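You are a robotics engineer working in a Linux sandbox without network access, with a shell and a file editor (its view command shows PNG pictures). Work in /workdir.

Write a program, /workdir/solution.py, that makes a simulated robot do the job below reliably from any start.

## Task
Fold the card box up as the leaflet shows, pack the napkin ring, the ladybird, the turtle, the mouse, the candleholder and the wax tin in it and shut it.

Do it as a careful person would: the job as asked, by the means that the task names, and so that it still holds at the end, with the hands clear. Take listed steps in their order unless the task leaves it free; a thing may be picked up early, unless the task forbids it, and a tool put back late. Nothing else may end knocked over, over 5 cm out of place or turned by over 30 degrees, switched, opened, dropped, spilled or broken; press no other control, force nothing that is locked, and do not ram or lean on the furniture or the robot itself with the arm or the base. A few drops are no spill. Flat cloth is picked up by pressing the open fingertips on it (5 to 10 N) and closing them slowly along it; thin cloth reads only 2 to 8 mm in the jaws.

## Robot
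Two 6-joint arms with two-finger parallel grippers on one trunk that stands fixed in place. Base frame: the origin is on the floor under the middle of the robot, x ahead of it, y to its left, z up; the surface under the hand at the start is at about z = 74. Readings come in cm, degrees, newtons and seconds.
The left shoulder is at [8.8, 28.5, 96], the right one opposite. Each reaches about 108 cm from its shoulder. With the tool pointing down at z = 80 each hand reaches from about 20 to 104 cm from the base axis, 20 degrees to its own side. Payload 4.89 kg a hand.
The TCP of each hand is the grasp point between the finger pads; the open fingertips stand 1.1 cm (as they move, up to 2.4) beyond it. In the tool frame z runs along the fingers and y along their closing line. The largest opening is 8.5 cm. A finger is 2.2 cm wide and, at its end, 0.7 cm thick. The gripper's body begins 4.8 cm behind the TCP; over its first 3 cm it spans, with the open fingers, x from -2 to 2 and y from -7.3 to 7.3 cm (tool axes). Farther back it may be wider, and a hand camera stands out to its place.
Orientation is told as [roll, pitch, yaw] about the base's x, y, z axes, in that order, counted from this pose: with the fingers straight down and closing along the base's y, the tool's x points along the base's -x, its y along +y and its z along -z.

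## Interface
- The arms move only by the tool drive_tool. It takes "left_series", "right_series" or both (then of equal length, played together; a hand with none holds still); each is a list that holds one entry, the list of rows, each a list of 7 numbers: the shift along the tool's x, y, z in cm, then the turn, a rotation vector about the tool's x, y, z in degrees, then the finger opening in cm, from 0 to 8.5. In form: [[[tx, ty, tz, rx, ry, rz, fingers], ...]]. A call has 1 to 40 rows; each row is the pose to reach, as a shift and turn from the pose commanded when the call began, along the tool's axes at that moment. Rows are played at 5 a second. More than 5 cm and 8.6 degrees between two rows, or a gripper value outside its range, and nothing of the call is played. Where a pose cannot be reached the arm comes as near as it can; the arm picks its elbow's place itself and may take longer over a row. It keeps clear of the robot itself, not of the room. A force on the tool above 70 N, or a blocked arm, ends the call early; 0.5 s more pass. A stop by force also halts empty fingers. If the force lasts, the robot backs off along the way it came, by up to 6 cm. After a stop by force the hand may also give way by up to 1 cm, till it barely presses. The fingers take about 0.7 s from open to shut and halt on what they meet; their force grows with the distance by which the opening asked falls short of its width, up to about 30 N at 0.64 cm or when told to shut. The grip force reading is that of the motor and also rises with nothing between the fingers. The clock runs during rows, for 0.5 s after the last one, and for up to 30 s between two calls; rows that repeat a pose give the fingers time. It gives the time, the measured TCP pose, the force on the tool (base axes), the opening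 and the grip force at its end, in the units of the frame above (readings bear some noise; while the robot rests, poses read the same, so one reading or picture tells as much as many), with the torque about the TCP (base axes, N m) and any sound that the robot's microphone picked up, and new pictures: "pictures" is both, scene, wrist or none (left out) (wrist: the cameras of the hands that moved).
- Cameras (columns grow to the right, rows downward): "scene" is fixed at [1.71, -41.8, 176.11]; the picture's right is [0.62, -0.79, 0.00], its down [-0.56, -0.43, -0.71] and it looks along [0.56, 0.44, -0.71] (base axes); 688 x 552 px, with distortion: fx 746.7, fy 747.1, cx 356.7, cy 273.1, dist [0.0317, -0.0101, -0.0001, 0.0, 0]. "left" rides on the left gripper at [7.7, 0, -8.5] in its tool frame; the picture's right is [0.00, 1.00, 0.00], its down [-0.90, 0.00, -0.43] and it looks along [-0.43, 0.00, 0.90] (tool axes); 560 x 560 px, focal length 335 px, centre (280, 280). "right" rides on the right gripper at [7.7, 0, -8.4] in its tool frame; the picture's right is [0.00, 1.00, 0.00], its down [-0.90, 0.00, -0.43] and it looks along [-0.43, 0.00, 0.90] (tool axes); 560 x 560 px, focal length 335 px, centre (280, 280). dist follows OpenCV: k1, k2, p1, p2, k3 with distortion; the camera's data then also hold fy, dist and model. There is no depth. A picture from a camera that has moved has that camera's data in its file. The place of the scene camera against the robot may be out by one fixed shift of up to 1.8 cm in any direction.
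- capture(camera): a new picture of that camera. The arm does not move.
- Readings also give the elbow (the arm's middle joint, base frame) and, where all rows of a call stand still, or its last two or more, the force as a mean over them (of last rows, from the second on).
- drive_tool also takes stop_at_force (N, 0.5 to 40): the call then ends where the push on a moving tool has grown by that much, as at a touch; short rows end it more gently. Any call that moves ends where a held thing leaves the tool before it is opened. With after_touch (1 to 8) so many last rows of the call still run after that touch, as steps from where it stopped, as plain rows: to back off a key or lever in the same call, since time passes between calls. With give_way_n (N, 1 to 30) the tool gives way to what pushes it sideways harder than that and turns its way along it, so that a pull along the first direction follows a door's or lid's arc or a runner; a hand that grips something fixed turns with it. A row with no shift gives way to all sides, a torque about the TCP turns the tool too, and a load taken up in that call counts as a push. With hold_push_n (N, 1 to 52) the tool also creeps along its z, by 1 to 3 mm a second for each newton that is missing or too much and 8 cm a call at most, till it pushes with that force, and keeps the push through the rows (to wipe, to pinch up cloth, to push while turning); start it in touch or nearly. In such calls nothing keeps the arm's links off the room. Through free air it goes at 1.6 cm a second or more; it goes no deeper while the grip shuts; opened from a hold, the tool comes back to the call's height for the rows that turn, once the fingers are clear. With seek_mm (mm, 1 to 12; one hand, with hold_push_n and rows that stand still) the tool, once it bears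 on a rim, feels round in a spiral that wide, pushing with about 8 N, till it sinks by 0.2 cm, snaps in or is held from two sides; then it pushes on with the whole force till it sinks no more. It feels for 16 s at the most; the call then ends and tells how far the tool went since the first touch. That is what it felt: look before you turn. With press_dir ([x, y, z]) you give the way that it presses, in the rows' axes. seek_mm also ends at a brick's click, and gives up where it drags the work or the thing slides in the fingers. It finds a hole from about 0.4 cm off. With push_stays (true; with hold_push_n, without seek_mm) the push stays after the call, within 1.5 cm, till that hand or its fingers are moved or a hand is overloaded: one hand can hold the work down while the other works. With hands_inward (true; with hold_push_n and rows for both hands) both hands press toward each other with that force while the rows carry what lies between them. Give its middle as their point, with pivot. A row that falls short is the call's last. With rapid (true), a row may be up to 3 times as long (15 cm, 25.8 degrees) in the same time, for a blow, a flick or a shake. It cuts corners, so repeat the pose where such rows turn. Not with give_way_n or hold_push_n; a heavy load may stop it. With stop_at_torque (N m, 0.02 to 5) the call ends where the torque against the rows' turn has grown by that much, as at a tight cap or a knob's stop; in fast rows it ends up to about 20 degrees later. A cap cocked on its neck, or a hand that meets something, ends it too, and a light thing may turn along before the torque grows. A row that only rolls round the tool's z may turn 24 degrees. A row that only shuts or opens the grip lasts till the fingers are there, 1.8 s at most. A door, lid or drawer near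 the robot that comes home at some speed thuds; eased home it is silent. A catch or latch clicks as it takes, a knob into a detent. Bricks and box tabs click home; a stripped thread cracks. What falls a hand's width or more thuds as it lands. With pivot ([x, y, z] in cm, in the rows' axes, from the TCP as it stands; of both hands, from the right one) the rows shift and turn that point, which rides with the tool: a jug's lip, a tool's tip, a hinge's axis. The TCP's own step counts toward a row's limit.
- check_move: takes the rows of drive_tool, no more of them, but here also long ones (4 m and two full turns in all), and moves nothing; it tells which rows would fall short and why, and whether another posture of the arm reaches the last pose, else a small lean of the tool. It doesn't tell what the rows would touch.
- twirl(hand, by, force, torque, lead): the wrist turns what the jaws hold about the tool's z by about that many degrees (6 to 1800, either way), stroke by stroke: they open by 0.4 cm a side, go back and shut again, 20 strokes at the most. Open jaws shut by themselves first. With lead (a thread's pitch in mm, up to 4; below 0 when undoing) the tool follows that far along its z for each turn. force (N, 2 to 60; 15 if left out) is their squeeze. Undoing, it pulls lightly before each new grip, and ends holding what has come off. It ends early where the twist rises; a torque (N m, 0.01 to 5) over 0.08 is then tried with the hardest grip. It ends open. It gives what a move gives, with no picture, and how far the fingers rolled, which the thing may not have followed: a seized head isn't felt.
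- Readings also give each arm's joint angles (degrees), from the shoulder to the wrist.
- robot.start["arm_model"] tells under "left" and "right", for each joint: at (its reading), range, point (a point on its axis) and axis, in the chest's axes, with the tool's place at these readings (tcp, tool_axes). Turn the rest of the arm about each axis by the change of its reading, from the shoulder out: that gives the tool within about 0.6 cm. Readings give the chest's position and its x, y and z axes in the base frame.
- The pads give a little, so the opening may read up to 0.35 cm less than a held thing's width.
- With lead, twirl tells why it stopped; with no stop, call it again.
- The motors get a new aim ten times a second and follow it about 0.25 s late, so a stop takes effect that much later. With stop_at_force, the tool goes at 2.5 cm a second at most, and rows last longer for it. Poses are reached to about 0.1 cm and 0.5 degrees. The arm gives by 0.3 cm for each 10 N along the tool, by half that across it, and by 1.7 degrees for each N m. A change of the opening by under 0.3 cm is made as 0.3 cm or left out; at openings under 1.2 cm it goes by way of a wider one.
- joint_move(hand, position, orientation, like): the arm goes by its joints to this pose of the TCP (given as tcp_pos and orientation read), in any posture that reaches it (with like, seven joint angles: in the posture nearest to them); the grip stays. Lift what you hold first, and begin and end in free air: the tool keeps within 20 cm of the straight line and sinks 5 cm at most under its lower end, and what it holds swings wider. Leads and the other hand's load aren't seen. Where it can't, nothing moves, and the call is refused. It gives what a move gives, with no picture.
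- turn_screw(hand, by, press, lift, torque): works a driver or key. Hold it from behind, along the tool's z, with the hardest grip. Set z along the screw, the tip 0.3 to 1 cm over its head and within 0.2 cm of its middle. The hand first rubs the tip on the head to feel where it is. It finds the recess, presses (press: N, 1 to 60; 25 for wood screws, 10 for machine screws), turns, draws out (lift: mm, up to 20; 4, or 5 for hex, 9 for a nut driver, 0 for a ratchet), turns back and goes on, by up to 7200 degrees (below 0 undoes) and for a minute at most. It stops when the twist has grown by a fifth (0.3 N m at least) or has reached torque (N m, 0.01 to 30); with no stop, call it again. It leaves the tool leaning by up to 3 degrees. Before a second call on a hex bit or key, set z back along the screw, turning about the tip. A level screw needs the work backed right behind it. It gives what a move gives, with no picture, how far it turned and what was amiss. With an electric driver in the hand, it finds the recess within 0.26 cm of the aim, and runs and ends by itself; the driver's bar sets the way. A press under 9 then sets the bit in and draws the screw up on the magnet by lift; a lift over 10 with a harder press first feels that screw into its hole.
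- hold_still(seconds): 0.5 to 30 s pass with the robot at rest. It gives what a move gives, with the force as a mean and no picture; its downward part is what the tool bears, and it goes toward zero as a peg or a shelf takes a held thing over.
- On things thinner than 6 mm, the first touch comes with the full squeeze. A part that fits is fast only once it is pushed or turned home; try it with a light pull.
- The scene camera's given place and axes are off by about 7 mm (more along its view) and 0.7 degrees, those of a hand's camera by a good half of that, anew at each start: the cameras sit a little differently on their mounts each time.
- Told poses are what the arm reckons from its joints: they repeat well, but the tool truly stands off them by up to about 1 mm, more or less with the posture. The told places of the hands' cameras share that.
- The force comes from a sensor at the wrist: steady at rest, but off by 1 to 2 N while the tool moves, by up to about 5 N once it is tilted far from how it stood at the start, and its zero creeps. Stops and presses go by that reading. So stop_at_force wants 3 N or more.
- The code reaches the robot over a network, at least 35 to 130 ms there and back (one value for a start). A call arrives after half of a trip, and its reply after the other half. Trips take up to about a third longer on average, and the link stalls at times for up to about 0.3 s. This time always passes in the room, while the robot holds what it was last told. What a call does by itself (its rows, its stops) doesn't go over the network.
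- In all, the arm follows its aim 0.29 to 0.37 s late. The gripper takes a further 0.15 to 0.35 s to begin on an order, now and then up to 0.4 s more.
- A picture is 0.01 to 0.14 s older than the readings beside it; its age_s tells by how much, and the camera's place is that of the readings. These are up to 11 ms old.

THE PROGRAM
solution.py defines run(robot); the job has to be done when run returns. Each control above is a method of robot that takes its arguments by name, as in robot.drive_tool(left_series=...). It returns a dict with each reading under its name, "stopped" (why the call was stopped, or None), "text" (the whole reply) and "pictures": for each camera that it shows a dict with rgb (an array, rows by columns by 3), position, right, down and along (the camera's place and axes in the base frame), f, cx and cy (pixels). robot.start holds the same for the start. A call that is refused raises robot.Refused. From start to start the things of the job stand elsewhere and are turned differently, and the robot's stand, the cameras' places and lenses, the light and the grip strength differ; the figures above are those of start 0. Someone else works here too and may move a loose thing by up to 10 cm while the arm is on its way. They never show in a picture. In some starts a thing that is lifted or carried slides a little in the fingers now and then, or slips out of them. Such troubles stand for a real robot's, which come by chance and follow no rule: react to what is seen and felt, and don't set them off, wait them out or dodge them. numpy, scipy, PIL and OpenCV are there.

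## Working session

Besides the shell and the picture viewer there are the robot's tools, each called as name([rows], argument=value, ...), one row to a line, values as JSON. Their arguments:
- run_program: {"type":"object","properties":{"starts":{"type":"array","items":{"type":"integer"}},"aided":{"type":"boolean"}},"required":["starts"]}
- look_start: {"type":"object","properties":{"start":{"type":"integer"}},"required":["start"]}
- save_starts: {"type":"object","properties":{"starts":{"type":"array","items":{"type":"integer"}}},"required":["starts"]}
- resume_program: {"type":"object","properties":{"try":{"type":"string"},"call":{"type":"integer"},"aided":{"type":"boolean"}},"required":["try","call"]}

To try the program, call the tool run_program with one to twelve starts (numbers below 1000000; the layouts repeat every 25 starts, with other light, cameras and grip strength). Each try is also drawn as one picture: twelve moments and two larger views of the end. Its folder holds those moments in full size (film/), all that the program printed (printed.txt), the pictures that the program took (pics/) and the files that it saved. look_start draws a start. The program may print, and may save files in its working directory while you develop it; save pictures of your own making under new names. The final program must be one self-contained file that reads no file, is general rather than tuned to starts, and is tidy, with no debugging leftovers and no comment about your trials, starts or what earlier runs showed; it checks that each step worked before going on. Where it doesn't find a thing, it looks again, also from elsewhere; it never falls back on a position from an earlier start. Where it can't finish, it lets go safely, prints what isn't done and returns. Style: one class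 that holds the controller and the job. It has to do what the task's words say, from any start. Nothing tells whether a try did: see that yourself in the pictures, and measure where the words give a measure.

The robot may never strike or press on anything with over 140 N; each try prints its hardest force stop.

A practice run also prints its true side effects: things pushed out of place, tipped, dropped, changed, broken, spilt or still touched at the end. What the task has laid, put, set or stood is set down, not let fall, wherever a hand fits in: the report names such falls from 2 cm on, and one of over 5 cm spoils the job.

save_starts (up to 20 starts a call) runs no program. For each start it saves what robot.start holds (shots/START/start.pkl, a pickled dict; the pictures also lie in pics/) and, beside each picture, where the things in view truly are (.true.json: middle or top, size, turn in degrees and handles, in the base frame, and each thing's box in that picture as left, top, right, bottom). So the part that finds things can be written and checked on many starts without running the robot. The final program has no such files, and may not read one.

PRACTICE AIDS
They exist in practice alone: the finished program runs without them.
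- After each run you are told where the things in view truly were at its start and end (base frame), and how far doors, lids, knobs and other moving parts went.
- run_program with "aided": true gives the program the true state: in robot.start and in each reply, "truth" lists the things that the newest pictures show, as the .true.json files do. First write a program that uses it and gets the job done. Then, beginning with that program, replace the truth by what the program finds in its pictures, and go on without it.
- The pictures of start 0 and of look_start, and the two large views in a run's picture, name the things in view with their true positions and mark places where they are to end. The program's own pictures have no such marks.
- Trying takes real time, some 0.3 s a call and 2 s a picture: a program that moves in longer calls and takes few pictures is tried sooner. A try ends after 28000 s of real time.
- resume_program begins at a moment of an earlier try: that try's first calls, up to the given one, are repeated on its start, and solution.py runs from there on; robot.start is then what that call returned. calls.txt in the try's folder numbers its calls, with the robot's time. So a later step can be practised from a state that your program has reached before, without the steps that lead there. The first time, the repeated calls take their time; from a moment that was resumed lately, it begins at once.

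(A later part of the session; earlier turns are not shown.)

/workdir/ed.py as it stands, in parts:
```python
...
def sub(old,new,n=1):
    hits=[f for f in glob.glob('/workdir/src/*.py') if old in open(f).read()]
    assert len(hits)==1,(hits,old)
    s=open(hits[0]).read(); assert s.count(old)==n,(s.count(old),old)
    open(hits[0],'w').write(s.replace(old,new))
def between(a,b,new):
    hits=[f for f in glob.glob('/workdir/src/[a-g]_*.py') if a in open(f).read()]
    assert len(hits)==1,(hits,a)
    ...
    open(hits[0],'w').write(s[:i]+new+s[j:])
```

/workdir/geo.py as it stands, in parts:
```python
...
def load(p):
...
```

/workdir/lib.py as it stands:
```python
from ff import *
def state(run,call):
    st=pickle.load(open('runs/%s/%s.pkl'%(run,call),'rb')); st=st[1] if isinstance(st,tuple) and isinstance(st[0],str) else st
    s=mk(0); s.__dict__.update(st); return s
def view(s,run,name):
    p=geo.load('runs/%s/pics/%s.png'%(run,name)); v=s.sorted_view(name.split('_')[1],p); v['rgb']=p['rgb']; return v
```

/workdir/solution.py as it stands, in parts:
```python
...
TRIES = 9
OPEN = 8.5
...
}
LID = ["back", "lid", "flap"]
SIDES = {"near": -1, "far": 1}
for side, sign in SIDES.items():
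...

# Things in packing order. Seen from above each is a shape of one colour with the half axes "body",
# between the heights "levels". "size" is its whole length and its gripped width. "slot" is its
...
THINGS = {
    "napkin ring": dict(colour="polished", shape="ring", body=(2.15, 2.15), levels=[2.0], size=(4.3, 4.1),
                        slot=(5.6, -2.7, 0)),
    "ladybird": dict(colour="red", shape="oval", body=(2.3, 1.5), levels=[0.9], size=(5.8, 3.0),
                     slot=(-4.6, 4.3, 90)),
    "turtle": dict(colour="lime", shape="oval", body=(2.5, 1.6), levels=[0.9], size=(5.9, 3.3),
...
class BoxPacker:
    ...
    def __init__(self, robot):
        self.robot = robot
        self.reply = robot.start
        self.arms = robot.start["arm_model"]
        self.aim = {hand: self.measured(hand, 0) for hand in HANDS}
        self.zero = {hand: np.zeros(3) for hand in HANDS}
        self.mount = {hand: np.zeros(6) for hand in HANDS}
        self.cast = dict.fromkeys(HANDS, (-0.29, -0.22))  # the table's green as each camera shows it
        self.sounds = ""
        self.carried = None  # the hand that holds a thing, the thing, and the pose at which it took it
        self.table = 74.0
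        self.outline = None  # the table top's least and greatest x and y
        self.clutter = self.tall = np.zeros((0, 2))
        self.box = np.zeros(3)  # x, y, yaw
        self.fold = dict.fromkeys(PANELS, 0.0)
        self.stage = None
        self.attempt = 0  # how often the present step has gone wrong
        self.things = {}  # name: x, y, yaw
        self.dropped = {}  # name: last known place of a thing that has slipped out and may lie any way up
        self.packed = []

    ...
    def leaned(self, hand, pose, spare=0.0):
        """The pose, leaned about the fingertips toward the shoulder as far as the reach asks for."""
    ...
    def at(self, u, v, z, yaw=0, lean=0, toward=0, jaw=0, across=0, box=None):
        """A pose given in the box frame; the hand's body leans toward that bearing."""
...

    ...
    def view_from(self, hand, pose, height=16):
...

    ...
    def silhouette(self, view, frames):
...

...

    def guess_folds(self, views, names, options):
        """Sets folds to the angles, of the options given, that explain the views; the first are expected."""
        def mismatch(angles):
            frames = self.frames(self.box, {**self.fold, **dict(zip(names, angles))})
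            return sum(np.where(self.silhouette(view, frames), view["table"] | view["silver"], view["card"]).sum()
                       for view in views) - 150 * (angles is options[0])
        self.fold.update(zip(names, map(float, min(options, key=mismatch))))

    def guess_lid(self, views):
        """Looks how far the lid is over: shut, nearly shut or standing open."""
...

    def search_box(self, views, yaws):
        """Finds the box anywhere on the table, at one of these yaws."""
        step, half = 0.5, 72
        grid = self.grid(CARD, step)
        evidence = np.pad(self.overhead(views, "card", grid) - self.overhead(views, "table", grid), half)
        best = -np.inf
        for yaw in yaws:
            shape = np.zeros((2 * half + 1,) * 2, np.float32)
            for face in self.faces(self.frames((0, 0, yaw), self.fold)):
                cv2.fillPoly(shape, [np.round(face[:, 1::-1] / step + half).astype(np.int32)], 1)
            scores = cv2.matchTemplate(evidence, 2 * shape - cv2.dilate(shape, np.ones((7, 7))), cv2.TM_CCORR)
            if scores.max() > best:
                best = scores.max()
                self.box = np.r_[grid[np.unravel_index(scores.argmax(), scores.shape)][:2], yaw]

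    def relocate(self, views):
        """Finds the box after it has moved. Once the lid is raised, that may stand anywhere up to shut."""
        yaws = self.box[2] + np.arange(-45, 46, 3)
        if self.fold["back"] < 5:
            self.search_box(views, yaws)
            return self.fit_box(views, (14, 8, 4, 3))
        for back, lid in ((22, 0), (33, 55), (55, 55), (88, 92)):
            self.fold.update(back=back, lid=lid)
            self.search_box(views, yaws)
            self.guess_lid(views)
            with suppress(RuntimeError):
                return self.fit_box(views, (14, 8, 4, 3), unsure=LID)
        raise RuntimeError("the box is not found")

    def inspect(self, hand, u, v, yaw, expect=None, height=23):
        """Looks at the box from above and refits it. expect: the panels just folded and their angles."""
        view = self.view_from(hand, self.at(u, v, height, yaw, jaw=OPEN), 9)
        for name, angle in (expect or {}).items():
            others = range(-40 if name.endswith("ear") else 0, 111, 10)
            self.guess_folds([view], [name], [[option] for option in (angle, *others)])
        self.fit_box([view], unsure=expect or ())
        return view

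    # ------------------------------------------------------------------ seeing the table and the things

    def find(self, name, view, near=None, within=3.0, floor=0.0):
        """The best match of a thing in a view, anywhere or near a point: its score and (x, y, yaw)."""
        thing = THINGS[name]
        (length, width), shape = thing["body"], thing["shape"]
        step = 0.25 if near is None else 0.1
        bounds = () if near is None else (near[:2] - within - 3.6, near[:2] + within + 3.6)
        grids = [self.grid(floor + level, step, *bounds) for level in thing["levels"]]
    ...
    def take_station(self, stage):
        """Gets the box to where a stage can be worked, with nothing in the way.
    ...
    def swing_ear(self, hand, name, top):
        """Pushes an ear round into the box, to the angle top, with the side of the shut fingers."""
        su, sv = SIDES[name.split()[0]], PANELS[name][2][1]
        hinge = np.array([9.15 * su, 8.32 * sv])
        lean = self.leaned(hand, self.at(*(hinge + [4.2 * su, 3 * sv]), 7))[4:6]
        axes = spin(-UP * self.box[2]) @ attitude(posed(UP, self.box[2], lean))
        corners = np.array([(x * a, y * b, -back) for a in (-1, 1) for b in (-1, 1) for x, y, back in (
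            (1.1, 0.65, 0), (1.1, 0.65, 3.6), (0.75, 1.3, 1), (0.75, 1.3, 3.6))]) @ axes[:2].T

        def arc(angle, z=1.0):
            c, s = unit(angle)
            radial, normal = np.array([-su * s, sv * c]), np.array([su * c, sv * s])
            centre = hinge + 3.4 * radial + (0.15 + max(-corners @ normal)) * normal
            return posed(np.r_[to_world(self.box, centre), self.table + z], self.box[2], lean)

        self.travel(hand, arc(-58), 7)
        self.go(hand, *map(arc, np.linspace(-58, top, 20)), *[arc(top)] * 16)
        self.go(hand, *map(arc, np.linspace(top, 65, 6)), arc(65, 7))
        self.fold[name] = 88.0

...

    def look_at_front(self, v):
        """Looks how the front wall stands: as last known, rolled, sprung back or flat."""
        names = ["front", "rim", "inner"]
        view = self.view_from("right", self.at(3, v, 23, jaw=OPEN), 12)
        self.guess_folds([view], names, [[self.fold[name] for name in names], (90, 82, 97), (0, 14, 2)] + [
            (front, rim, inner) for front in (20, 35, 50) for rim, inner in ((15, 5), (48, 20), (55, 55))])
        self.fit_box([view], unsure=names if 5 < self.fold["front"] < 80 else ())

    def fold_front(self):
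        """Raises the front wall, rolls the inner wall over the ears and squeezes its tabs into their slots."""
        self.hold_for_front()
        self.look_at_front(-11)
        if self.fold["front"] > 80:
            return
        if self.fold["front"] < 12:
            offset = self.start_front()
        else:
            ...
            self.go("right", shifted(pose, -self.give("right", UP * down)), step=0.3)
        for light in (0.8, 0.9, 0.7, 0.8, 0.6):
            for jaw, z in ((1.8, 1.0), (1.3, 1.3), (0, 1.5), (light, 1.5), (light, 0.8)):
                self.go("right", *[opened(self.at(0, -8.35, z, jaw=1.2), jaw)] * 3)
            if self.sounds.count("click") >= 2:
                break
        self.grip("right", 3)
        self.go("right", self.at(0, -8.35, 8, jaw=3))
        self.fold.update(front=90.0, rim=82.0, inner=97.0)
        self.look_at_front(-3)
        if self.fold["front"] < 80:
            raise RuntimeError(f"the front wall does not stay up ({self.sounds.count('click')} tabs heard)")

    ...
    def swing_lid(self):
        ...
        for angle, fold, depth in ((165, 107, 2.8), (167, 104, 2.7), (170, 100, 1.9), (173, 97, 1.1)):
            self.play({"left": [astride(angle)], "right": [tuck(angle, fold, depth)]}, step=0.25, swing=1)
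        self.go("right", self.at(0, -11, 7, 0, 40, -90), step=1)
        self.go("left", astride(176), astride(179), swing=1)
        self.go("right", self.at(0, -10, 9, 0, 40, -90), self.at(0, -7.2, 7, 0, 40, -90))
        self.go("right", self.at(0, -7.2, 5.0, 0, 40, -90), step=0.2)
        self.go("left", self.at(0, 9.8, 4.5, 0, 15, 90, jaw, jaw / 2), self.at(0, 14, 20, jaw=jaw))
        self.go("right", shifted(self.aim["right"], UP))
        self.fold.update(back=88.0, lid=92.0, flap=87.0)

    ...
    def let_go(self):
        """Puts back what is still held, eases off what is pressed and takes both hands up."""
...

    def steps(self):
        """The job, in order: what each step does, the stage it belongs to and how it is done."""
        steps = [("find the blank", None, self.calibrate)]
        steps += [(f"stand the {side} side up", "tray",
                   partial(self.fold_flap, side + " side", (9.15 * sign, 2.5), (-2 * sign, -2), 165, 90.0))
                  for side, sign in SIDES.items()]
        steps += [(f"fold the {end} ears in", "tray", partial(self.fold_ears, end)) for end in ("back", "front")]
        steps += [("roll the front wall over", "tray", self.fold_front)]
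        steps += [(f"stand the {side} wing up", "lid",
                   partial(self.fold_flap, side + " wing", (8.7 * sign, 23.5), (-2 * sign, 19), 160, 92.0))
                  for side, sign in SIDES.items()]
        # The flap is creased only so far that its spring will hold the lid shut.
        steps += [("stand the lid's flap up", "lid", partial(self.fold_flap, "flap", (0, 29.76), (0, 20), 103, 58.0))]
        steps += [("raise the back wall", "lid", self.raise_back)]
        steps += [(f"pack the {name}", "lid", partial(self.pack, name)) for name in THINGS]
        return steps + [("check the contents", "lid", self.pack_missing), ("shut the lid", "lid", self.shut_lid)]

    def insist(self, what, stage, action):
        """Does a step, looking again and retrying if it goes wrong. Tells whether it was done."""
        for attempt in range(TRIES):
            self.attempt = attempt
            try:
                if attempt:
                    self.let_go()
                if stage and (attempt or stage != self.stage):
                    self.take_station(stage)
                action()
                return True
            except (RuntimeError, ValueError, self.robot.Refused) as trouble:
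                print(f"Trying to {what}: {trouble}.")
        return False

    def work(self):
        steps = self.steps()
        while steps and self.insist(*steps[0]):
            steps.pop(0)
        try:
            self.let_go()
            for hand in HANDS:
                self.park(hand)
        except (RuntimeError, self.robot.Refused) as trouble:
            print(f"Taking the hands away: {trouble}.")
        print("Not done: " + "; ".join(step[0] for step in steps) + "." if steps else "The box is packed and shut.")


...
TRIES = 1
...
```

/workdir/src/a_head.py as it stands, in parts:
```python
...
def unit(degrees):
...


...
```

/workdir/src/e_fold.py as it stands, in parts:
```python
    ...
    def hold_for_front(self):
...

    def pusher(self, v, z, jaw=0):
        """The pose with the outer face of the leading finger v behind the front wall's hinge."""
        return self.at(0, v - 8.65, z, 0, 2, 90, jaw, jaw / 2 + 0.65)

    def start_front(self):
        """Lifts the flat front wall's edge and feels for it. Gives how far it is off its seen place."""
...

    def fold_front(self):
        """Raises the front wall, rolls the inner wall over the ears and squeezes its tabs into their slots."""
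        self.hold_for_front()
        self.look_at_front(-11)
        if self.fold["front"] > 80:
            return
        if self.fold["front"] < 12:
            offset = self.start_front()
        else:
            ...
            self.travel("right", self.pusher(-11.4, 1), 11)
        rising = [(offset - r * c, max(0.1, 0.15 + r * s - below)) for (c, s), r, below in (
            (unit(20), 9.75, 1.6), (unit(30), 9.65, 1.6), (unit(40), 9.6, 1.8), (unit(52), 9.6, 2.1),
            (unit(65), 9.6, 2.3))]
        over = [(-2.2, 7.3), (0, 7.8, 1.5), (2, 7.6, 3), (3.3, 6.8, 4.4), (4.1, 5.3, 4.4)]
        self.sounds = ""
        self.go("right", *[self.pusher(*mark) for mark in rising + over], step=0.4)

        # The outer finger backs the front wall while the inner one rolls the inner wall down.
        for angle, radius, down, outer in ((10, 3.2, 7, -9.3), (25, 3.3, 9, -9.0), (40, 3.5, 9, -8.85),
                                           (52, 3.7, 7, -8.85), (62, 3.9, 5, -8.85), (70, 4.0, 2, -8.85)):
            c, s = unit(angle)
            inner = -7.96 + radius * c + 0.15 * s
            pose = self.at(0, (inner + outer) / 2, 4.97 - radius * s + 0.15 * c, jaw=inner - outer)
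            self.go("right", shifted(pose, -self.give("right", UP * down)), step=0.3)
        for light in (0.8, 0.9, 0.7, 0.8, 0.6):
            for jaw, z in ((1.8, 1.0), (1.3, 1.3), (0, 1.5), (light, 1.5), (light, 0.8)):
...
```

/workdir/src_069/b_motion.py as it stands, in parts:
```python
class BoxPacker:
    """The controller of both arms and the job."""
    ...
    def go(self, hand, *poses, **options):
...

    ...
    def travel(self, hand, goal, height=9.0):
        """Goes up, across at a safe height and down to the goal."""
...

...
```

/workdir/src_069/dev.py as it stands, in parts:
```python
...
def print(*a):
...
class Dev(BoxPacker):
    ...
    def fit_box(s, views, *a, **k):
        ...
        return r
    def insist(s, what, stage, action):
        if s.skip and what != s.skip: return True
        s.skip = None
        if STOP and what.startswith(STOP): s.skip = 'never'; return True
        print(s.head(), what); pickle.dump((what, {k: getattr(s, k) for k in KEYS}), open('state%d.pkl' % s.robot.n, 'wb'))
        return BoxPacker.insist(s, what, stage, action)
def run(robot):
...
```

```bash
cd /workdir && cp -r src src_081 && cat ed.py && python3 - <<'E'
from ed import *
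sub('''LID = ["back", "lid", "flap"]
SIDES =''', '''SIDES =''')
sub('''# Things in packing order.''', '''# Groups of panels that move together, and the angles at which they may be found.
FRONT, LID = ("front", "rim", "inner"), ("back", "lid", "flap")
ROLLED, SHUT = (90.0, 82.0, 97.0), (88.0, 92.0, 87.0)
STANCES = {
    FRONT: [ROLLED, (0, 14, 2), *((front, *roll) for front in (20, 35, 50) for roll in ((15, 5), (48, 20), (55, 55)))],
    LID: [SHUT, *product([88], (88, 84, 80), [87]), *product(range(0, 89, 11), range(0, 71, 7), [60])],
}

# Things in packing order.''')
sub('''        self.attempt = 0  # how often the present step has gone wrong
''', '''        self.attempt = 0  # how often the present step has gone wrong
        self.loose = ()  # the panels that it may have left at any angle
''')
between('    def guess_folds(', '    def search_box(', '''    def guess_folds(self, views, names, expected=None):
        """Sets folds to the angles that explain the views best; in doubt, to those expected or last known."""
        def mismatch(angles):
            frames = self.frames(self.box, {**self.fold, **dict(zip(names, angles))})
            return sum(np.where(self.silhouette(view, frames), view["table"] | view["silver"], view["card"]).sum()
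                       for view in views) - 150 * (angles is expected)

        expected = expected or [self.fold[name] for name in names]
        options = STANCES.get(names) or product(range(-40 if names[0].endswith("ear") else 0, 111, 10))
        self.fold.update(zip(names, map(float, min([expected, *options], key=mismatch))))

''')
between('    def relocate(', '    # ------------------------------------------------------------------ seeing the table', '''    def relocate(self, views):
        """Finds the box after it has moved, or after the panels that were being folded have sprung back."""
        yaws = self.box[2] + np.arange(-45, 46, 3)
        lids = [(22, 0), (33, 55), (55, 55), (88, 92)] if self.loose == LID else []
        for back, lid in [(self.fold["back"], self.fold["lid"]), *lids]:
            self.fold.update(back=back, lid=lid)
            self.search_box(views, yaws)
            if self.loose:
                self.guess_folds(views, self.loose)
            with suppress(RuntimeError):
                return self.fit_box(views, (14, 8, 4, 3), unsure=self.loose)
        raise RuntimeError("the box is not found")

    def inspect(self, hand, u, v, yaw, expect=None, height=23):
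        """Looks at the box from above and refits it. expect: the panels just folded and their angles."""
        view = self.view_from(hand, self.at(u, v, height, yaw, jaw=OPEN), 9)
        for name, angle in (expect or {}).items():
            self.guess_folds([view], (name,), (angle,))
        self.fit_box([view], unsure=expect or ())
        return view

''')
between('    def look_at_front(', '    def fold_front(', '''    def look_at_front(self, v):
        """Looks how the front wall stands: rolled, sprung back or flat."""
        view = self.view_from("right", self.at(3, v, 23, jaw=OPEN), 12)
        self.guess_folds([view], FRONT)
        self.fit_box([view], unsure=FRONT if 5 < self.fold["front"] < 80 else ())

''')
sub('self.fold.update(front=90.0, rim=82.0, inner=97.0)', 'self.fold.update(zip(FRONT, ROLLED))')
sub('self.fold.update(back=88.0, lid=92.0, flap=87.0)', 'self.fold.update(zip(LID, SHUT))')
sub('''        self.guess_lid(views)
        self.fit_box(views)
        self.guess_lid(views)
''', '''        self.guess_folds(views, LID, SHUT)
        self.fit_box(views)
        self.guess_folds(views, LID, SHUT)
''')
sub('lean = self.leaned(hand, self.at(*(hinge + [4.2 * su, 3 * sv]), 7))[4:6]', 'lean = self.leaned(hand, self.at(*(hinge + [4.2 * su, 0]), 7), 0.4)[4:6]')
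between('    def steps(self):', '    def work(self):', '''    def steps(self):
        """The job, in order: what each step does, its stage, the walls that it moves and how it is done."""
        def standing(name, stage, *how):
            return f"stand the {name} up", stage, (name,), partial(self.fold_flap, name, *how)

        return [
            ("find the blank", None, (), self.calibrate),
            *(standing(side + " side", "tray", (9.15 * u, 2.5), (-2 * u, -2), 165, 90.0) for side, u in SIDES.items()),
            *((f"fold the {end} ears in", "tray", (), partial(self.fold_ears, end)) for end in ("back", "front")),
            ("roll the front wall over", "tray", FRONT, self.fold_front),
            *(standing(side + " wing", "lid", (8.7 * u, 23.5), (-2 * u, 19), 160, 92.0) for side, u in SIDES.items()),
            standing("flap", "lid", (0, 29.76), (0, 20), 103, 58.0),  # only so far that its spring holds the lid shut
            ("raise the back wall", "lid", LID, self.raise_back),
            *((f"pack the {name}", "lid", (), partial(self.pack, name)) for name in THINGS),
            ("check the contents", "lid", (), self.pack_missing),
            ("shut the lid", "lid", LID, self.shut_lid)]

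    def insist(self, what, stage, panels, action):
        """Does a step, looking again and retrying if it goes wrong. Tells whether it was done."""
        for attempt in range(TRIES):
            self.attempt, self.loose = attempt, panels if attempt else ()
            try:
                if attempt:
                    self.let_go()
                if stage and (attempt or stage != self.stage):
                    self.take_station(stage)
                action()
                return True
            except (RuntimeError, ValueError, self.robot.Refused) as trouble:
                print(f"Trying to {what}: {trouble}.")
        return False

''')
E
sed -i 's/def insist(s, what, stage, action):/def insist(s, what, stage, panels, action):/; s/return BoxPacker.insist(s, what, stage, action)/return BoxPacker.insist(s, what, stage, panels, action)/' src/dev.py
grep -n "guess_lid\|LID\b" src/*.py | cut -c1-150; ./mk; awk 'length>120' solution.py; cat t9.py; cat xstate.py
```

```text
import glob
def sub(old,new,n=1):
    hits=[f for f in glob.glob('/workdir/src/*.py') if old in open(f).read()]
    assert len(hits)==1,(hits,old)
    s=open(hits[0]).read(); assert s.count(old)==n,(s.count(old),old)
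    open(hits[0],'w').write(s.replace(old,new))
def between(a,b,new):
    hits=[f for f in glob.glob('/workdir/src/[a-g]_*.py') if a in open(f).read()]
    assert len(hits)==1,(hits,a)
    s=open(hits[0]).read(); i=s.index(a); j=s.index(b,i+len(a)) if b else len(s)
    open(hits[0],'w').write(s[:i]+new+s[j:])
src/a_head.py:56:FRONT, LID = ("front", "rim", "inner"), ("back", "lid", "flap")
src/a_head.py:60:    LID: [SHUT, *product([88], (88, 84, 80), [87]), *product(range(0, 89, 11), range(0, 71, 7), [60])],
src/c_vision.py:184:        lids = [(22, 0), (33, 55), (55, 55), (88, 92)] if self.loose == LID else []
src/e_fold.py:279:        self.fold.update(zip(LID, SHUT))
src/e_fold.py:291:        self.guess_folds(views, LID, SHUT)
src/e_fold.py:293:        self.guess_folds(views, LID, SHUT)
src/g_job.py:35:            ("raise the back wall", "lid", LID, self.raise_back),
src/g_job.py:38:            ("shut the lid", "lid", LID, self.shut_lid)]
1434 solution.py
from lib import *
import time
for run,names,truth in (('069_start86017',('571_left','572_right','574_left','575_right'),'74.1 7.3 31.8 63.2'),('069_start86017',('601_left','602_right','604_left','605_right'),'')):
  for init in ((88,92,87),(55,44,60),(22,0,60),(88,66,60)):
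   for dy in (0,7):
    s=state('070_start86017','state443'); s.fold.update(zip(LID,map(float,init))); t0=time.time(); s.box[1]+=dy
    vs=[view(s,run,n) for n in names]; s.high_views=lambda aside=0: list(vs)
    for k in range(2):
        try: s.survey(); print('ok',k,end=' '); break
        except RuntimeError as e: print('FAIL',end=' ')
    print(init,s.box,[round(s.fold[n]) for n in LID],truth,'%.0fs'%(time.time()-t0),len(s.packed))
import pickle,sys
what,st=pickle.load(open(sys.argv[1],'rb')); st.pop('aim')
if len(sys.argv)>3: st['fail']=True
pickle.dump((what,st),open(sys.argv[2],'wb')); print(what,st['box'])
```

```bash
cd /workdir && sed -i 's/s.box\[1\]+=dy/s.box[1]+=dy; s.loose=LID/' t9.py && python3 t9.py 2>&1 | tail -16; python3 - <<'E'
import pickle
what,st=pickle.load(open('runs/081_start86017/state174.pkl','rb'))
st2,_=pickle.load(open('runs/081_start86017/failfit228.pkl','rb'))
print(st2['box'], {k:round(v) for k,v in st2['fold'].items()})
st['box']=__import__('numpy').array([74.65,17.57,1.18]); st['fold']=st2['fold']; st.pop('aim')
pickle.dump((what,st),open('runs/081_start86017/state213.pkl','wb'))
E
cat > exp_a.py <<'E'
_ff = BoxPacker.fold_front
def _f(s):
    if not s.attempt: raise RuntimeError('test')
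    _ff(s)
BoxPacker.fold_front = _f
E
EXP=exp_a.py ./mk dev 1 "stand the near wing" 081_start86017 213
```

```text
ok 0 (88, 92, 87) [74.16  7.14 -0.01] [30, 66, 59] 74.1 7.3 31.8 63.2 4s 6
ok 0 (88, 92, 87) [74.16  7.14 -0.01] [30, 66, 59] 74.1 7.3 31.8 63.2 4s 6
ok 0 (55, 44, 60) [74.13  7.27 -0.05] [32, 63, 60] 74.1 7.3 31.8 63.2 1s 6
ok 0 (55, 44, 60) [74.15  7.14 -0.02] [30, 66, 59] 74.1 7.3 31.8 63.2 2s 6
ok 0 (22, 0, 60) [74.16  7.14 -0.01] [30, 66, 59] 74.1 7.3 31.8 63.2 4s 6
ok 0 (22, 0, 60) [74.16  7.14 -0.01] [30, 66, 59] 74.1 7.3 31.8 63.2 4s 6
ok 0 (88, 66, 60) [74.16  7.14 -0.01] [30, 66, 59] 74.1 7.3 31.8 63.2 5s 6
ok 0 (88, 66, 60) [74.16  7.14 -0.01] [30, 66, 59] 74.1 7.3 31.8 63.2 5s 6
ok 0 (88, 92, 87) [74.18  7.17  0.07] [31, 65, 61]  5s 6
ok 0 (88, 92, 87) [74.18  7.17  0.07] [31, 65, 61]  5s 6
ok 0 (55, 44, 60) [74.18  7.17  0.06] [31, 65, 61]  1s 6
ok 0 (55, 44, 60) [74.17  7.17  0.07] [31, 65, 61]  2s 6
ok 0 (22, 0, 60) [74.18  7.17  0.07] [31, 65, 61]  5s 6
ok 0 (22, 0, 60) [74.18  7.17  0.07] [31, 65, 61]  5s 6
ok 0 (88, 66, 60) [74.18  7.17  0.07] [31, 65, 61]  5s 6
ok 0 (88, 66, 60) [74.18  7.17  0.07] [31, 65, 61]  5s 6
[75.         17.5         1.18091329] {'floor': 0, 'front': 0, 'rim': 14, 'inner': 2, 'back': 0, 'lid': 0, 'flap': 0, 'near side': 88, 'near front ear': 84, 'near back ear': 90, 'near wing': 0, 'far side': 86, 'far front ear': 83, 'far back ear': 93, 'far wing': 0}
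1530 solution.py
```

resume_program(try="081_start86017", call=213, aided=true)

```text
start 86017: the program ran to its end; ended at 903 s after 230 calls; force stops 2, the hardest at 70 N; side effects: none; picture: runs/086_start86017/film.png
truly, at the start (base frame, cm): card box middle [78.7, 22.1, 74.1], turned 28.0 degrees; napkin ring middle [99.8, -23.6, 75.0], turned 30.0 degrees; card box inside top [78.7, 22.3, 74.3], turned 28.0 degrees; ladybird middle [82.9, -13.4, 74.9], turned 2.0 degrees; turtle middle [89.9, -1.2, 74.9], turned -100.0 degrees; mouse middle [70.2, -10.1, 75.0], turned 176.0 degrees; candleholder middle [96.9, -5.8, 75.0], turned 157.0 degrees; wax tin middle [81.0, -6.9, 74.9], turned -130.0 degrees; card box left lid wing middle [59.2, 36.7, 74.1], turned to 0.0 degrees (shut 90.0, open 0.0); card box left back ear middle [63.4, 26.6, 74.1], turned to 0.0 degrees (shut 90.0, open 0.0); card box lid middle [68.7, 41.3, 74.1], turned to -0.0 degrees (shut 90.0, open 0.0); card box back wall middle [73.6, 32.0, 74.1], turned to -0.0 degrees (shut 90.0, open 0.0); card box left side middle [68.5, 16.8, 74.1], turned to 0.0 degrees (shut 90.0, open 0.0); card box lid flap middle [64.1, 50.3, 74.1], turned to 0.0 degrees (shut 90.0, open 0.0); card box right lid wing middle [77.9, 46.5, 74.1], turned to 0.0 degrees (shut 90.0, open 0.0); card box right back ear middle [83.9, 37.3, 74.1], turned to 0.0 degrees (shut 90.0, open 0.0)
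truly, at the end (base frame, cm): card box middle [74.6, 18.3, 74.1], turned 3.0 degrees; napkin ring middle [99.8, -23.6, 75.0], turned 30.0 degrees; card box inside top [74.6, 18.5, 74.3], turned 3.0 degrees; ladybird middle [82.9, -13.4, 74.9], turned 2.0 degrees; turtle middle [89.9, -1.2, 74.9], turned -100.0 degrees; mouse middle [70.2, -10.1, 75.0], turned 176.0 degrees; candleholder middle [96.9, -5.8, 75.0], turned 157.0 degrees; wax tin middle [90.5, -7.0, 74.9], turned -133.0 degrees; card box lid flap middle [73.0, 50.0, 74.2], turned to 0.0 degrees (shut 90.0, open 0.0); card box left lid wing middle [63.0, 39.7, 74.2], turned to 0.0 degrees (shut 90.0, open 0.0); tray middle [79.0, -29.5, 75.2], turned -90.0 degrees; card box lid middle [73.6, 39.9, 74.2], turned to -0.0 degrees (shut 90.0, open 0.0); card box right lid wing middle [84.1, 40.8, 74.2], turned to 0.0 degrees (shut 90.0, open 0.0); card box left back ear middle [67.5, 26.1, 76.8], turned to 93.2 degrees (shut 90.0, open 0.0); card box back wall middle [74.1, 29.4, 74.2], turned to 0.0 degrees (shut 90.0, open 0.0); card box right back ear middle [81.0, 26.8, 76.9], turned to 93.7 degrees (shut 90.0, open 0.0)
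truly, parts that move: card box left lid wing turns from 90 (shut) to 0 (open) degrees: 0 at the start, 0 to 0 on the way, 0 at the end; card box left back ear turns from 90 (shut) to 0 (open) degrees: 0 at the start, 0 to 93.5 on the way, 93.2 at the end; card box lid turns from 90 (shut) to 0 (open) degrees: -0 at the start, -0.2 to -0 on the way, -0 at the end; card box back wall turns from 90 (shut) to 0 (open) degrees: -0 at the start, -0 to 0.4 on the way, 0 at the end; card box left side turns from 90 (shut) to 0 (open) degrees: 0 at the start, 0 to 91.8 on the way, 84.7 at the end; card box lid flap turns from 90 (shut) to 0 (open) degrees: 0 at the start, 0 to 0 on the way, 0 at the end; card box right lid wing turns from 90 (shut) to 0 (open) degrees: 0 at the start, 0 to 0.1 on the way, 0 at the end; card box right back ear turns from 90 (shut) to 0 (open) degrees: 0 at the start, 0 to 94 on the way, 93.7 at the end
```

```bash
cd /workdir && ./L | tail -32 | cut -c1-190
```

```text
   #261 t558 DESYNC short left [ 0.11 -0.11 -0.27 -0.1   0.22  0.31 -0.01]
   #266 t567 fit [74.63 17.69  1.98] front=38 rim=57 inner=31  err [ 0.03 -0.01 -0.02] | 
   #267 t570 DESYNC short right [ 0.04  0.36 -0.22 -0.08  0.04 -1.    0.  ]
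   FORCE 274 [4.7, -1.7, 30.6] [-11.5, -13.6, 51.3]
   FORCE 275 [4.8, -1.4, 30.1] [-13.9, -16.9, 53.5]
   STOP 276 stopped in row 3 (right hand): the force on the tool passed its limit at 70 N (the readings are from after the stop); the commanded pose is now the measured one
Trying to roll the front wall over: stopped in row 3 (right hand): the force on the tool passed its limit at 70 N (the readings are from after the stop); the commanded pose is now the measur
   #291 t617 fit [74.86 17.9   2.56]   err [ 0.06 -0.   -0.44] | FW=36 WT=66
   #291 t617 survey [74.86 17.9   2.56] edge 63.5 c(97,-6) l(83,-14) n(100,-24) t(90,-1) w(91,-7) m(70,-10)
   #298 t636 fit [74.8  17.92  2.52] front=35 rim=61 inner=27  err [-0.   -0.08 -0.48] | 
   #299 t639 DESYNC short right [ 0.08  0.26 -0.18 -0.33 -0.25 -0.91  0.  ]
   FORCE 306 [4.0, -2.8, 29.3] [-11.2, -13.6, 51.5]
   FORCE 307 [4.1, -2.0, 29.2] [-12.4, -16.3, 54.1]
   FORCE 308 [3.7, -1.4, 29.7] [-12.9, -20.5, 48.5]
   FORCE 309 [3.1, -0.7, 30.0] [-9.9, -23.8, 43.5]
   FORCE 310 [2.9, 1.0, 30.0] [-9.6, -25.2, 40.2]
      #311 t668 the right hand fell short r[ 0.15 -9.64  3.78] F[-0.5 -6.4  3.5] g1.39  FW=16 IW=13 WT=113
Trying to roll the front wall over: the right hand fell short.
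   STOP 313 stopped in row 2 (right hand): the held thing left the tool; the commanded pose is now the measured one
   #327 t692 fit [74.88 18.17  2.91]   err [ 0.08 -0.04 -0.09] | IW=17 LS=89 RS=86 WT=77
   #327 t692 survey [74.88 18.17  2.91] edge 63.5 c(97,-6) l(83,-14) n(100,-24) t(90,-1) w(91,-7) m(70,-10)
   #334 t711 fit [74.78 18.17  2.95] front=27 rim=69 inner=27  err [-0.02 -0.02 -0.05] | 
   #373 t776 fit [74.9  18.28  2.91] front=37 rim=53 inner=53  err [ 0.1  -0.02 -0.09] | LFE=114 LS=85 RFE=113 RS=83
Trying to roll the front wall over: the front wall does not stay up (0 tabs heard).
   #388 t797 FIT FAILED [74.9  18.28  2.91] err [ 0.2  -0.03 -0.09] | LFE=88 RFE=88
   #388 t797 fit [74.8  18.24  2.84] front=16 rim=74 inner=32  err [ 0.1  -0.06 -0.16] | 
   #388 t797 survey [74.8  18.24  2.84] edge 63.5 c(97,-6) l(83,-14) n(100,-24) t(90,-1) w(91,-7) m(70,-10)
   #395 t816 fit [74.69 18.19  2.9 ] front=19 rim=78 inner=27  err [-0.01 -0.11 -0.1 ] | 
   #434 t884 fit [74.81 18.31  2.88] front=38 rim=53 inner=52  err [ 0.1  -0.1  -0.12] | LFE=113 RFE=112
Trying to roll the front wall over: the front wall does not stay up (0 tabs heard).
Not done: roll the front wall over; stand the near wing up; stand the far wing up; stand the flap up; raise the back wall; pack the napkin ring; pack the ladybird; pack the turtle; pack the 
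#443 t904 real 437 err [ 0.21 -0.   -0.12] | 
```

```bash
cd /workdir && ./L | head -22 | cut -c1-190
```

```text
/workdir/runs/086_start86017
#213 t456 roll the front wall over
Trying to roll the front wall over: test.
      #215 t459 the right hand fell short r[-0.01 -8.31  1.66] F[-0.3  1.   3. ] g3.17  FW=89 IW=60 LBE=93 LFE=90 RBE=94 RS=90 WT=97
      #219 t468 the left hand fell short l[-0.1   4.86 10.29] F[-0.4 -0.4 -0.5] g3.12  FW=50 IW=35 LFE=88 RS=89 WT=57
   #227 t478 FIT FAILED [74.65 17.57  1.18] err [0.25 0.17 0.18] | LS=90
   #227 t478 fit [74.49 17.27  1.28] front=48 rim=63 inner=29  err [ 0.08 -0.14  0.28] | 
   #227 t478 survey [74.49 17.27  1.28] edge 63.5 c(97,-6) l(83,-14) n(100,-24) t(90,-1) w(91,-7) m(70,-10)
   #234 t498 fit [74.44 17.31  1.31] front=50 rim=41 inner=53  err [ 0.04 -0.09  0.31] | RFE=88
   FORCE 241 [4.0, -2.8, 30.7] [-7.7, -11.8, 49.6]
   FORCE 242 [4.7, -2.3, 30.1] [-10.2, -13.1, 56.1]
   FORCE 243 [4.7, -1.8, 30.1] [-11.9, -15.9, 58.7]
   STOP 244 stopped in row 3 (right hand): the force on the tool passed its limit at 70 N (the readings are from after the stop); the commanded pose is now the measured one
Trying to roll the front wall over: stopped in row 3 (right hand): the force on the tool passed its limit at 70 N (the readings are from after the stop); the commanded pose is now the measur
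   #259 t547 fit [74.68 17.66  1.96]   err [ 0.08 -0.04 -0.04] | IW=18 LS=92 WT=64
   #259 t547 survey [74.68 17.66  1.96] edge 63.5 c(97,-6) l(83,-14) n(100,-24) t(90,-1) w(91,-7) m(70,-10)
   #261 t558 DESYNC short left [ 0.11 -0.11 -0.27 -0.1   0.22  0.31 -0.01]
   #266 t567 fit [74.63 17.69  1.98] front=38 rim=57 inner=31  err [ 0.03 -0.01 -0.02] | 
   #267 t570 DESYNC short right [ 0.04  0.36 -0.22 -0.08  0.04 -1.    0.  ]
   FORCE 274 [4.7, -1.7, 30.6] [-11.5, -13.6, 51.3]
   FORCE 275 [4.8, -1.4, 30.1] [-13.9, -16.9, 53.5]
   STOP 276 stopped in row 3 (right hand): the force on the tool passed its limit at 70 N (the readings are from after the stop); the commanded pose is now the measured one
```

View /workdir/runs/086_start86017/film.png

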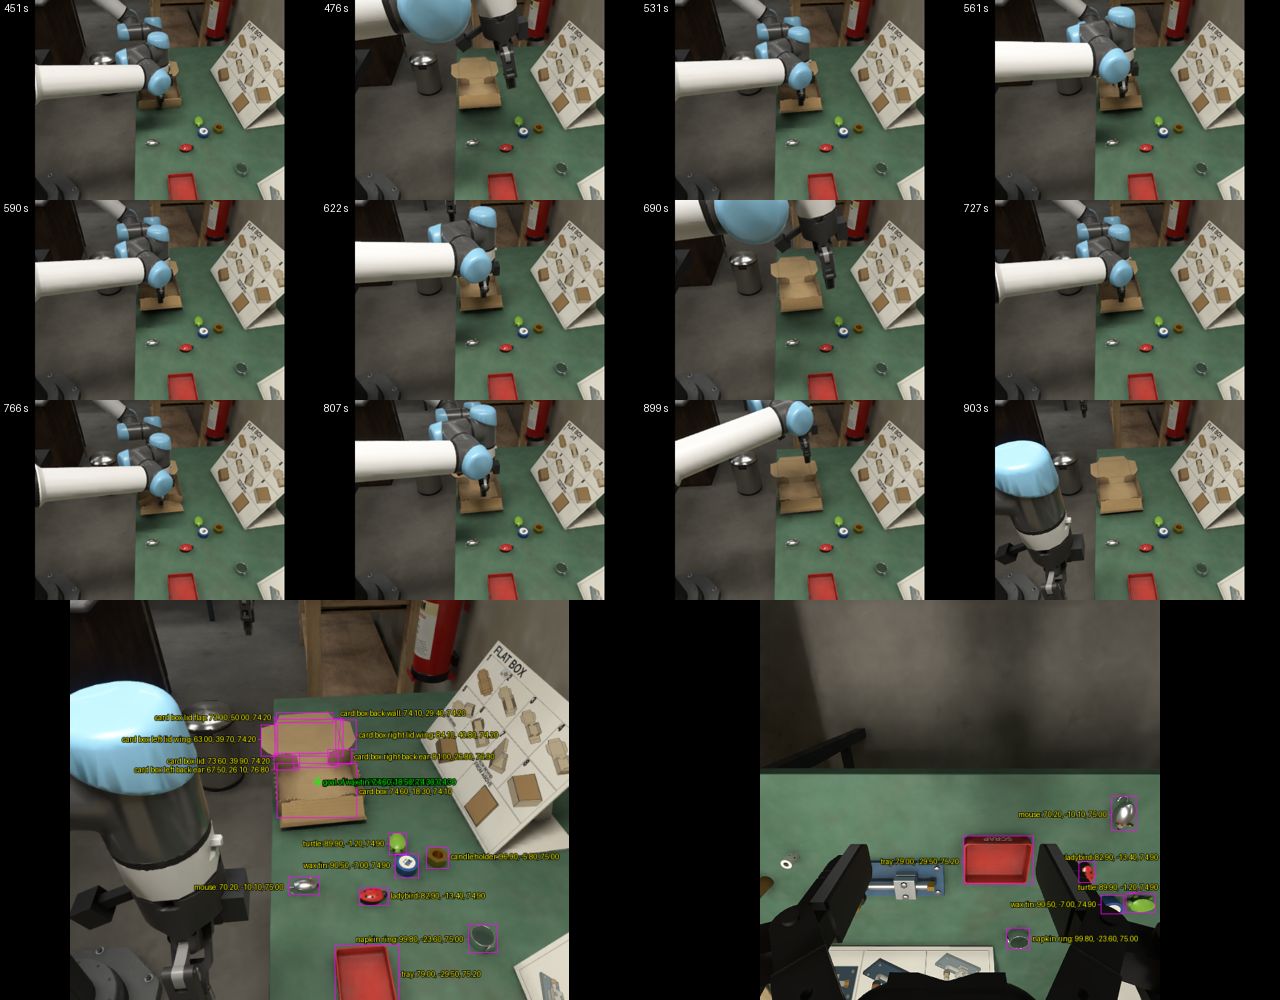

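```bash
cd /workdir && python3 - <<'E'
from ed import *
sub('''    def pusher(self, v, z, jaw=0):
        """The pose with the outer face of the leading finger v behind the front wall's hinge."""
        return self.at(0, v - 8.65, z, 0, 2, 90, jaw, jaw / 2 + 0.65)
''','''    def pusher(self, v, z, jaw=0, lean=2):
        """The pose with the outer face of the leading finger v behind the front wall's hinge."""
        return self.at(0, v - 8.65, z, 0, lean, 90, jaw, jaw / 2 + 0.65)
''')
between('    def fold_front(self):', '        # The outer finger backs', '''    def raise_front(self):
        """Pushes the front wall upright and brings the leading finger down on top of the inner wall."""
        offset = 0
        if self.fold["front"] < 12 and self.fold["rim"] < 35:
            offset = self.start_front()
        else:
            self.travel("right", self.pusher(-11.4, 1), 11)
        if self.fold["rim"] + self.fold["inner"] < 45:
            marks = [(offset - r * c, max(0.1, 0.15 + r * s - below)) for (c, s), r, below in (
                (unit(20), 9.75, 1.6), (unit(30), 9.65, 1.6), (unit(40), 9.6, 1.8), (unit(52), 9.6, 2.1),
                (unit(65), 9.6, 2.3))]
            marks += [(-2.2, 7.3), (0, 7.8, 1.5), (2, 7.6, 3), (3.3, 6.8, 4.4), (4.1, 5.3, 4.4)]
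        else:  # a wall that is already curled is pushed low down, and the hand leans to back it meanwhile
            marks = [(-7.5, 0.6, 0, -10), (-4, 0.8, 0, -15), (-2, 2, 0, -25), (-0.4, 3.6, 1.8, -34),
                     (-0.1, 5.3, 1.9, -34), (0.5, 6, 2, -34), (2.5, 6.15, 3, -34), (4.3, 6.05, 4.9, -34)]
        self.go("right", *[self.pusher(*mark) for mark in marks], step=0.4)

    def fold_front(self):
        """Raises the front wall, rolls the inner wall over the ears and squeezes its tabs into their slots."""
        self.hold_for_front()
        self.look_at_front(-11)
        if self.fold["front"] > 80:
            return
        self.raise_front()
        self.sounds = ""

''')
E
cat > exp_a.py <<'E'
_ff = BoxPacker.fold_front
def _f(s):
    if not s.attempt: raise RuntimeError('test')
    _ff(s)
BoxPacker.fold_front = _f
_go = BoxPacker.go
def _g(s, hand, *poses, **o):
    if len(poses) == 8 and o.get('step') == 0.4:
        for p in poses: _go(s, hand, p, **o)
        return
    return _go(s, hand, *poses, **o)
BoxPacker.go = _g
E
TRIES=2 EXP=exp_a.py ./mk dev 3 "stand the near wing" 081_start86017 213
```

```text
1545 solution.py
```

resume_program(try="081_start86017", call=213, aided=true)

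```text
start 86017: the program ran to its end; ended at 570 s after 60 calls; force stops 0; side effects: none; picture: runs/087_start86017/film.png
truly, at the start (base frame, cm): card box middle [78.7, 22.1, 74.1], turned 28.0 degrees; napkin ring middle [99.8, -23.6, 75.0], turned 30.0 degrees; card box inside top [78.7, 22.3, 74.3], turned 28.0 degrees; ladybird middle [82.9, -13.4, 74.9], turned 2.0 degrees; turtle middle [89.9, -1.2, 74.9], turned -100.0 degrees; mouse middle [70.2, -10.1, 75.0], turned 176.0 degrees; candleholder middle [96.9, -5.8, 75.0], turned 157.0 degrees; wax tin middle [81.0, -6.9, 74.9], turned -130.0 degrees; card box left lid wing middle [59.2, 36.7, 74.1], turned to 0.0 degrees (shut 90.0, open 0.0); card box left back ear middle [63.4, 26.6, 74.1], turned to 0.0 degrees (shut 90.0, open 0.0); card box lid middle [68.7, 41.3, 74.1], turned to -0.0 degrees (shut 90.0, open 0.0); card box back wall middle [73.6, 32.0, 74.1], turned to -0.0 degrees (shut 90.0, open 0.0); card box left side middle [68.5, 16.8, 74.1], turned to 0.0 degrees (shut 90.0, open 0.0); card box lid flap middle [64.1, 50.3, 74.1], turned to 0.0 degrees (shut 90.0, open 0.0); card box right lid wing middle [77.9, 46.5, 74.1], turned to 0.0 degrees (shut 90.0, open 0.0); card box right back ear middle [83.9, 37.3, 74.1], turned to 0.0 degrees (shut 90.0, open 0.0)
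truly, at the end (base frame, cm): card box middle [74.4, 17.4, 74.1], turned 1.0 degrees; napkin ring middle [99.8, -23.6, 75.0], turned 30.0 degrees; card box inside top [74.4, 17.6, 74.3], turned 1.0 degrees; ladybird middle [82.9, -13.4, 74.9], turned 2.0 degrees; turtle middle [89.9, -1.2, 74.9], turned -100.0 degrees; mouse middle [70.2, -10.1, 75.0], turned 176.0 degrees; candleholder middle [96.9, -5.8, 75.0], turned 157.0 degrees; wax tin middle [90.5, -7.0, 74.9], turned -133.0 degrees; card box lid flap middle [73.7, 49.2, 74.2], turned to 0.0 degrees (shut 90.0, open 0.0); card box left lid wing middle [63.4, 39.2, 74.2], turned to 0.0 degrees (shut 90.0, open 0.0); tray middle [79.0, -29.5, 75.2], turned -90.0 degrees; card box lid middle [73.9, 39.1, 74.2], turned to -0.0 degrees (shut 90.0, open 0.0); card box right lid wing middle [84.5, 39.6, 74.2], turned to 0.1 degrees (shut 90.0, open 0.0); card box left back ear middle [67.8, 25.5, 76.5], turned to 93.4 degrees (shut 90.0, open 0.0); card box back wall middle [74.2, 28.5, 74.2], turned to 0.0 degrees (shut 90.0, open 0.0); card box right back ear middle [80.7, 25.7, 76.6], turned to 93.9 degrees (shut 90.0, open 0.0)
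truly, parts that move: card box left lid wing turns from 90 (shut) to 0 (open) degrees: 0 at the start, 0 to 0 on the way, 0 at the end; card box left back ear turns from 90 (shut) to 0 (open) degrees: 0 at the start, 0 to 93.5 on the way, 93.4 at the end; card box lid turns from 90 (shut) to 0 (open) degrees: -0 at the start, -0 to -0 on the way, -0 at the end; card box back wall turns from 90 (shut) to 0 (open) degrees: -0 at the start, -0 to 0.4 on the way, 0 at the end; card box left side turns from 90 (shut) to 0 (open) degrees: 0 at the start, 0 to 90.2 on the way, 90.1 at the end; card box lid flap turns from 90 (shut) to 0 (open) degrees: 0 at the start, 0 to 0 on the way, 0 at the end; card box right lid wing turns from 90 (shut) to 0 (open) degrees: 0 at the start, 0 to 0.1 on the way, 0.1 at the end; card box right back ear turns from 90 (shut) to 0 (open) degrees: 0 at the start, 0 to 94 on the way, 93.9 at the end
```

```bash
cd /workdir && ./L | tail -42 | cut -c1-170
```

```text
      #215 t459 the right hand fell short r[-0.01 -8.31  1.66] F[-0.3  1.   3. ] g3.17  FW=89 IW=60 LBE=93 LFE=90 RBE=94 RS=90 WT=97
      #217 t464  l[0.1  4.91 0.76] F[-1.   0.1  0.7] g2.33  FW=51 IW=35 LS=90 RS=89 WT=57
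      #218 t466  l[0.1  4.94 0.82] F[-0.6 -0.3  0.6] g3.12  
      #219 t468 the left hand fell short l[-0.13  4.86 10.32] F[-0.4 -0.3 -0.1] g3.12  LFE=88
   #227 t478 FIT FAILED [74.65 17.57  1.18] err [0.25 0.17 0.18] | 
   #227 t478 fit [74.5  17.26  1.22] front=48 rim=64 inner=28  err [ 0.1  -0.14  0.22] | 
   #227 t478 survey [74.5  17.26  1.22] edge 63.5 c(97,-6) l(83,-14) n(100,-24) t(90,-1) w(91,-7) m(70,-10)
      #230 t491  l[0.01 4.98 1.22] F[0.2 0.2 0.1] g1.99  RFE=88
      #231 t493  l[-0.05  4.96  0.64] F[-0.5 -5.7 32.7] g2.16  
   #234 t497 fit [74.42 17.32  1.24] front=50 rim=42 inner=53  err [ 0.01 -0.08  0.24] | 
      #235 t501  r[ -0.04 -20.77   0.99] F[ 0.4 -1.1  0.5] g0.00  
      #236 t503  r[ -0.01 -16.81   0.53] F[ 0.1 -1.7  0.2] g0.00  
      #237 t506  r[  0.01 -13.27   0.64] F[ 0.4 -0.9  0.3] g0.00  
      #238 t508  r[  0.02 -11.25   1.79] F[ 1.1 -1.3 -0.3] g0.00  FW=61
      #239 t509  r[  0.04 -10.36   2.79] F[ 0.6 -2.1 -1.3] g1.75  FW=84 LFE=89 RFE=89
      #240 t511  r[  0.05 -10.08   4.47] F[ 0.7 -1.9  0.3] g1.80  FW=83
      #241 t513  r[ 0.04 -9.5   5.13] F[ 1.3 -1.4  0.4] g2.04  FW=70 LFE=88 RFE=88 WT=58
      #242 t514  r[ 0.06 -7.92  5.04] F[ 0.7 -2.7  1.3] g2.83  FW=83 LFE=89 RFE=89 WT=57
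      #243 t517  r[ 0.04 -6.96  4.3 ] F[-0.3 -2.6  0.9] g4.97  FW=82 IW=35 WT=60
      #244 t519  r[-0.04 -7.04  4.24] F[ 2.4 -2.   1.5] g4.51  IW=41 WT=73
      #245 t521  r[-0.05 -6.95  3.3 ] F[ 0.6 -1.9  2.5] g4.03  FW=86 IW=44 WT=81
      #246 t523  r[-0.06 -7.    2.36] F[-0.5 -1.3  2.2] g3.67  FW=87 IW=49 WT=88
      #247 t524  r[-0.   -7.17  1.86] F[ 1.2 -0.5  2.5] g3.31  FW=88 IW=52 WT=92
      #248 t525  r[-0.07 -7.36  1.37] F[ 0.5 -0.   2.5] g2.83  IW=57 RFE=90 WT=96
      #249 t527  r[-0.1  -7.53  1.17] F[1.8 2.5 1.7] g2.45  FW=89 IW=62
      #250 t528  r[-0.09 -7.58  1.13] F[ 2.9 17.2  0.1] g2.33  IW=65 WT=95
      #251 t529  r[-0.08 -7.82  1.21] F[ 0.  10.5 -2.9] g1.97  IW=82 WT=83
      #252 t531  r[-0.07 -8.3   1.3 ] F[-1.2  0.7 -6.3] g0.91  FW=90 IW=109 WT=71
      #253 t534  r[-0.06 -8.28  1.33] F[ 3.1 -1.2  0.9] g0.96  IW=101 WT=80
      #254 t535  r[-0.06 -8.28  1.33] F[-1.7 -2.   8.7] g0.96  
      #255 t536  r[ 0.03 -8.33  1.04] F[ 0.4 -1.6 -0.4] g1.75  IW=99
   TEXT 256 heard: click, click
      #256 t538  r[ 0.05 -8.3   1.34] F[ 0.1 -1.2 -0.8] g1.27  WT=80
      #257 t539  r[ 0.05 -8.27  1.39] F[-2.2 -0.1 -0.1] g0.96  IW=100
      #258 t541  r[-0.01 -8.25  1.52] F[ 0.8  1.2 -0.7] g0.96  IW=99 WT=81
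      #259 t543  r[ 0.05 -8.28  0.92] F[0.3 1.4 2.1] g0.96  IW=96 WT=84
      #260 t544  r[ 0.05 -8.31  0.95] F[ 0.4 -1.4 -0.2] g2.95  IW=95
   #264 t549 fit [74.51 17.41  1.02]   err [0.11 0.01 0.02] | RS=90
      #269 t556  l[-0.05  4.89  0.7 ] F[ 0.3 -0.7  2.1] g1.99  
      #270 t558  l[-0.05  4.92  0.73] F[-0.7 -0.4  1.8] g2.81  
The box is packed and shut.
#273 t570 real 120 err [0.11 0.01 0.02] | 
```

```bash
cd /workdir && ls runs/086_start86017/*.pkl; python3 - <<'E'
import pickle
st=pickle.load(open('runs/086_start86017/survey388.pkl','rb')); st.pop('aim')
pickle.dump(("roll the front wall over",st),open('runs/086_start86017/state388.pkl','wb'))
E
TRIES=2 ./mk dev 3 "stand the near wing" 086_start86017 388
```

```text
runs/086_start86017/failfit227.pkl
runs/086_start86017/failfit388.pkl
runs/086_start86017/state213.pkl
runs/086_start86017/survey227.pkl
runs/086_start86017/survey259.pkl
runs/086_start86017/survey291.pkl
runs/086_start86017/survey327.pkl
runs/086_start86017/survey388.pkl
1533 solution.py
```

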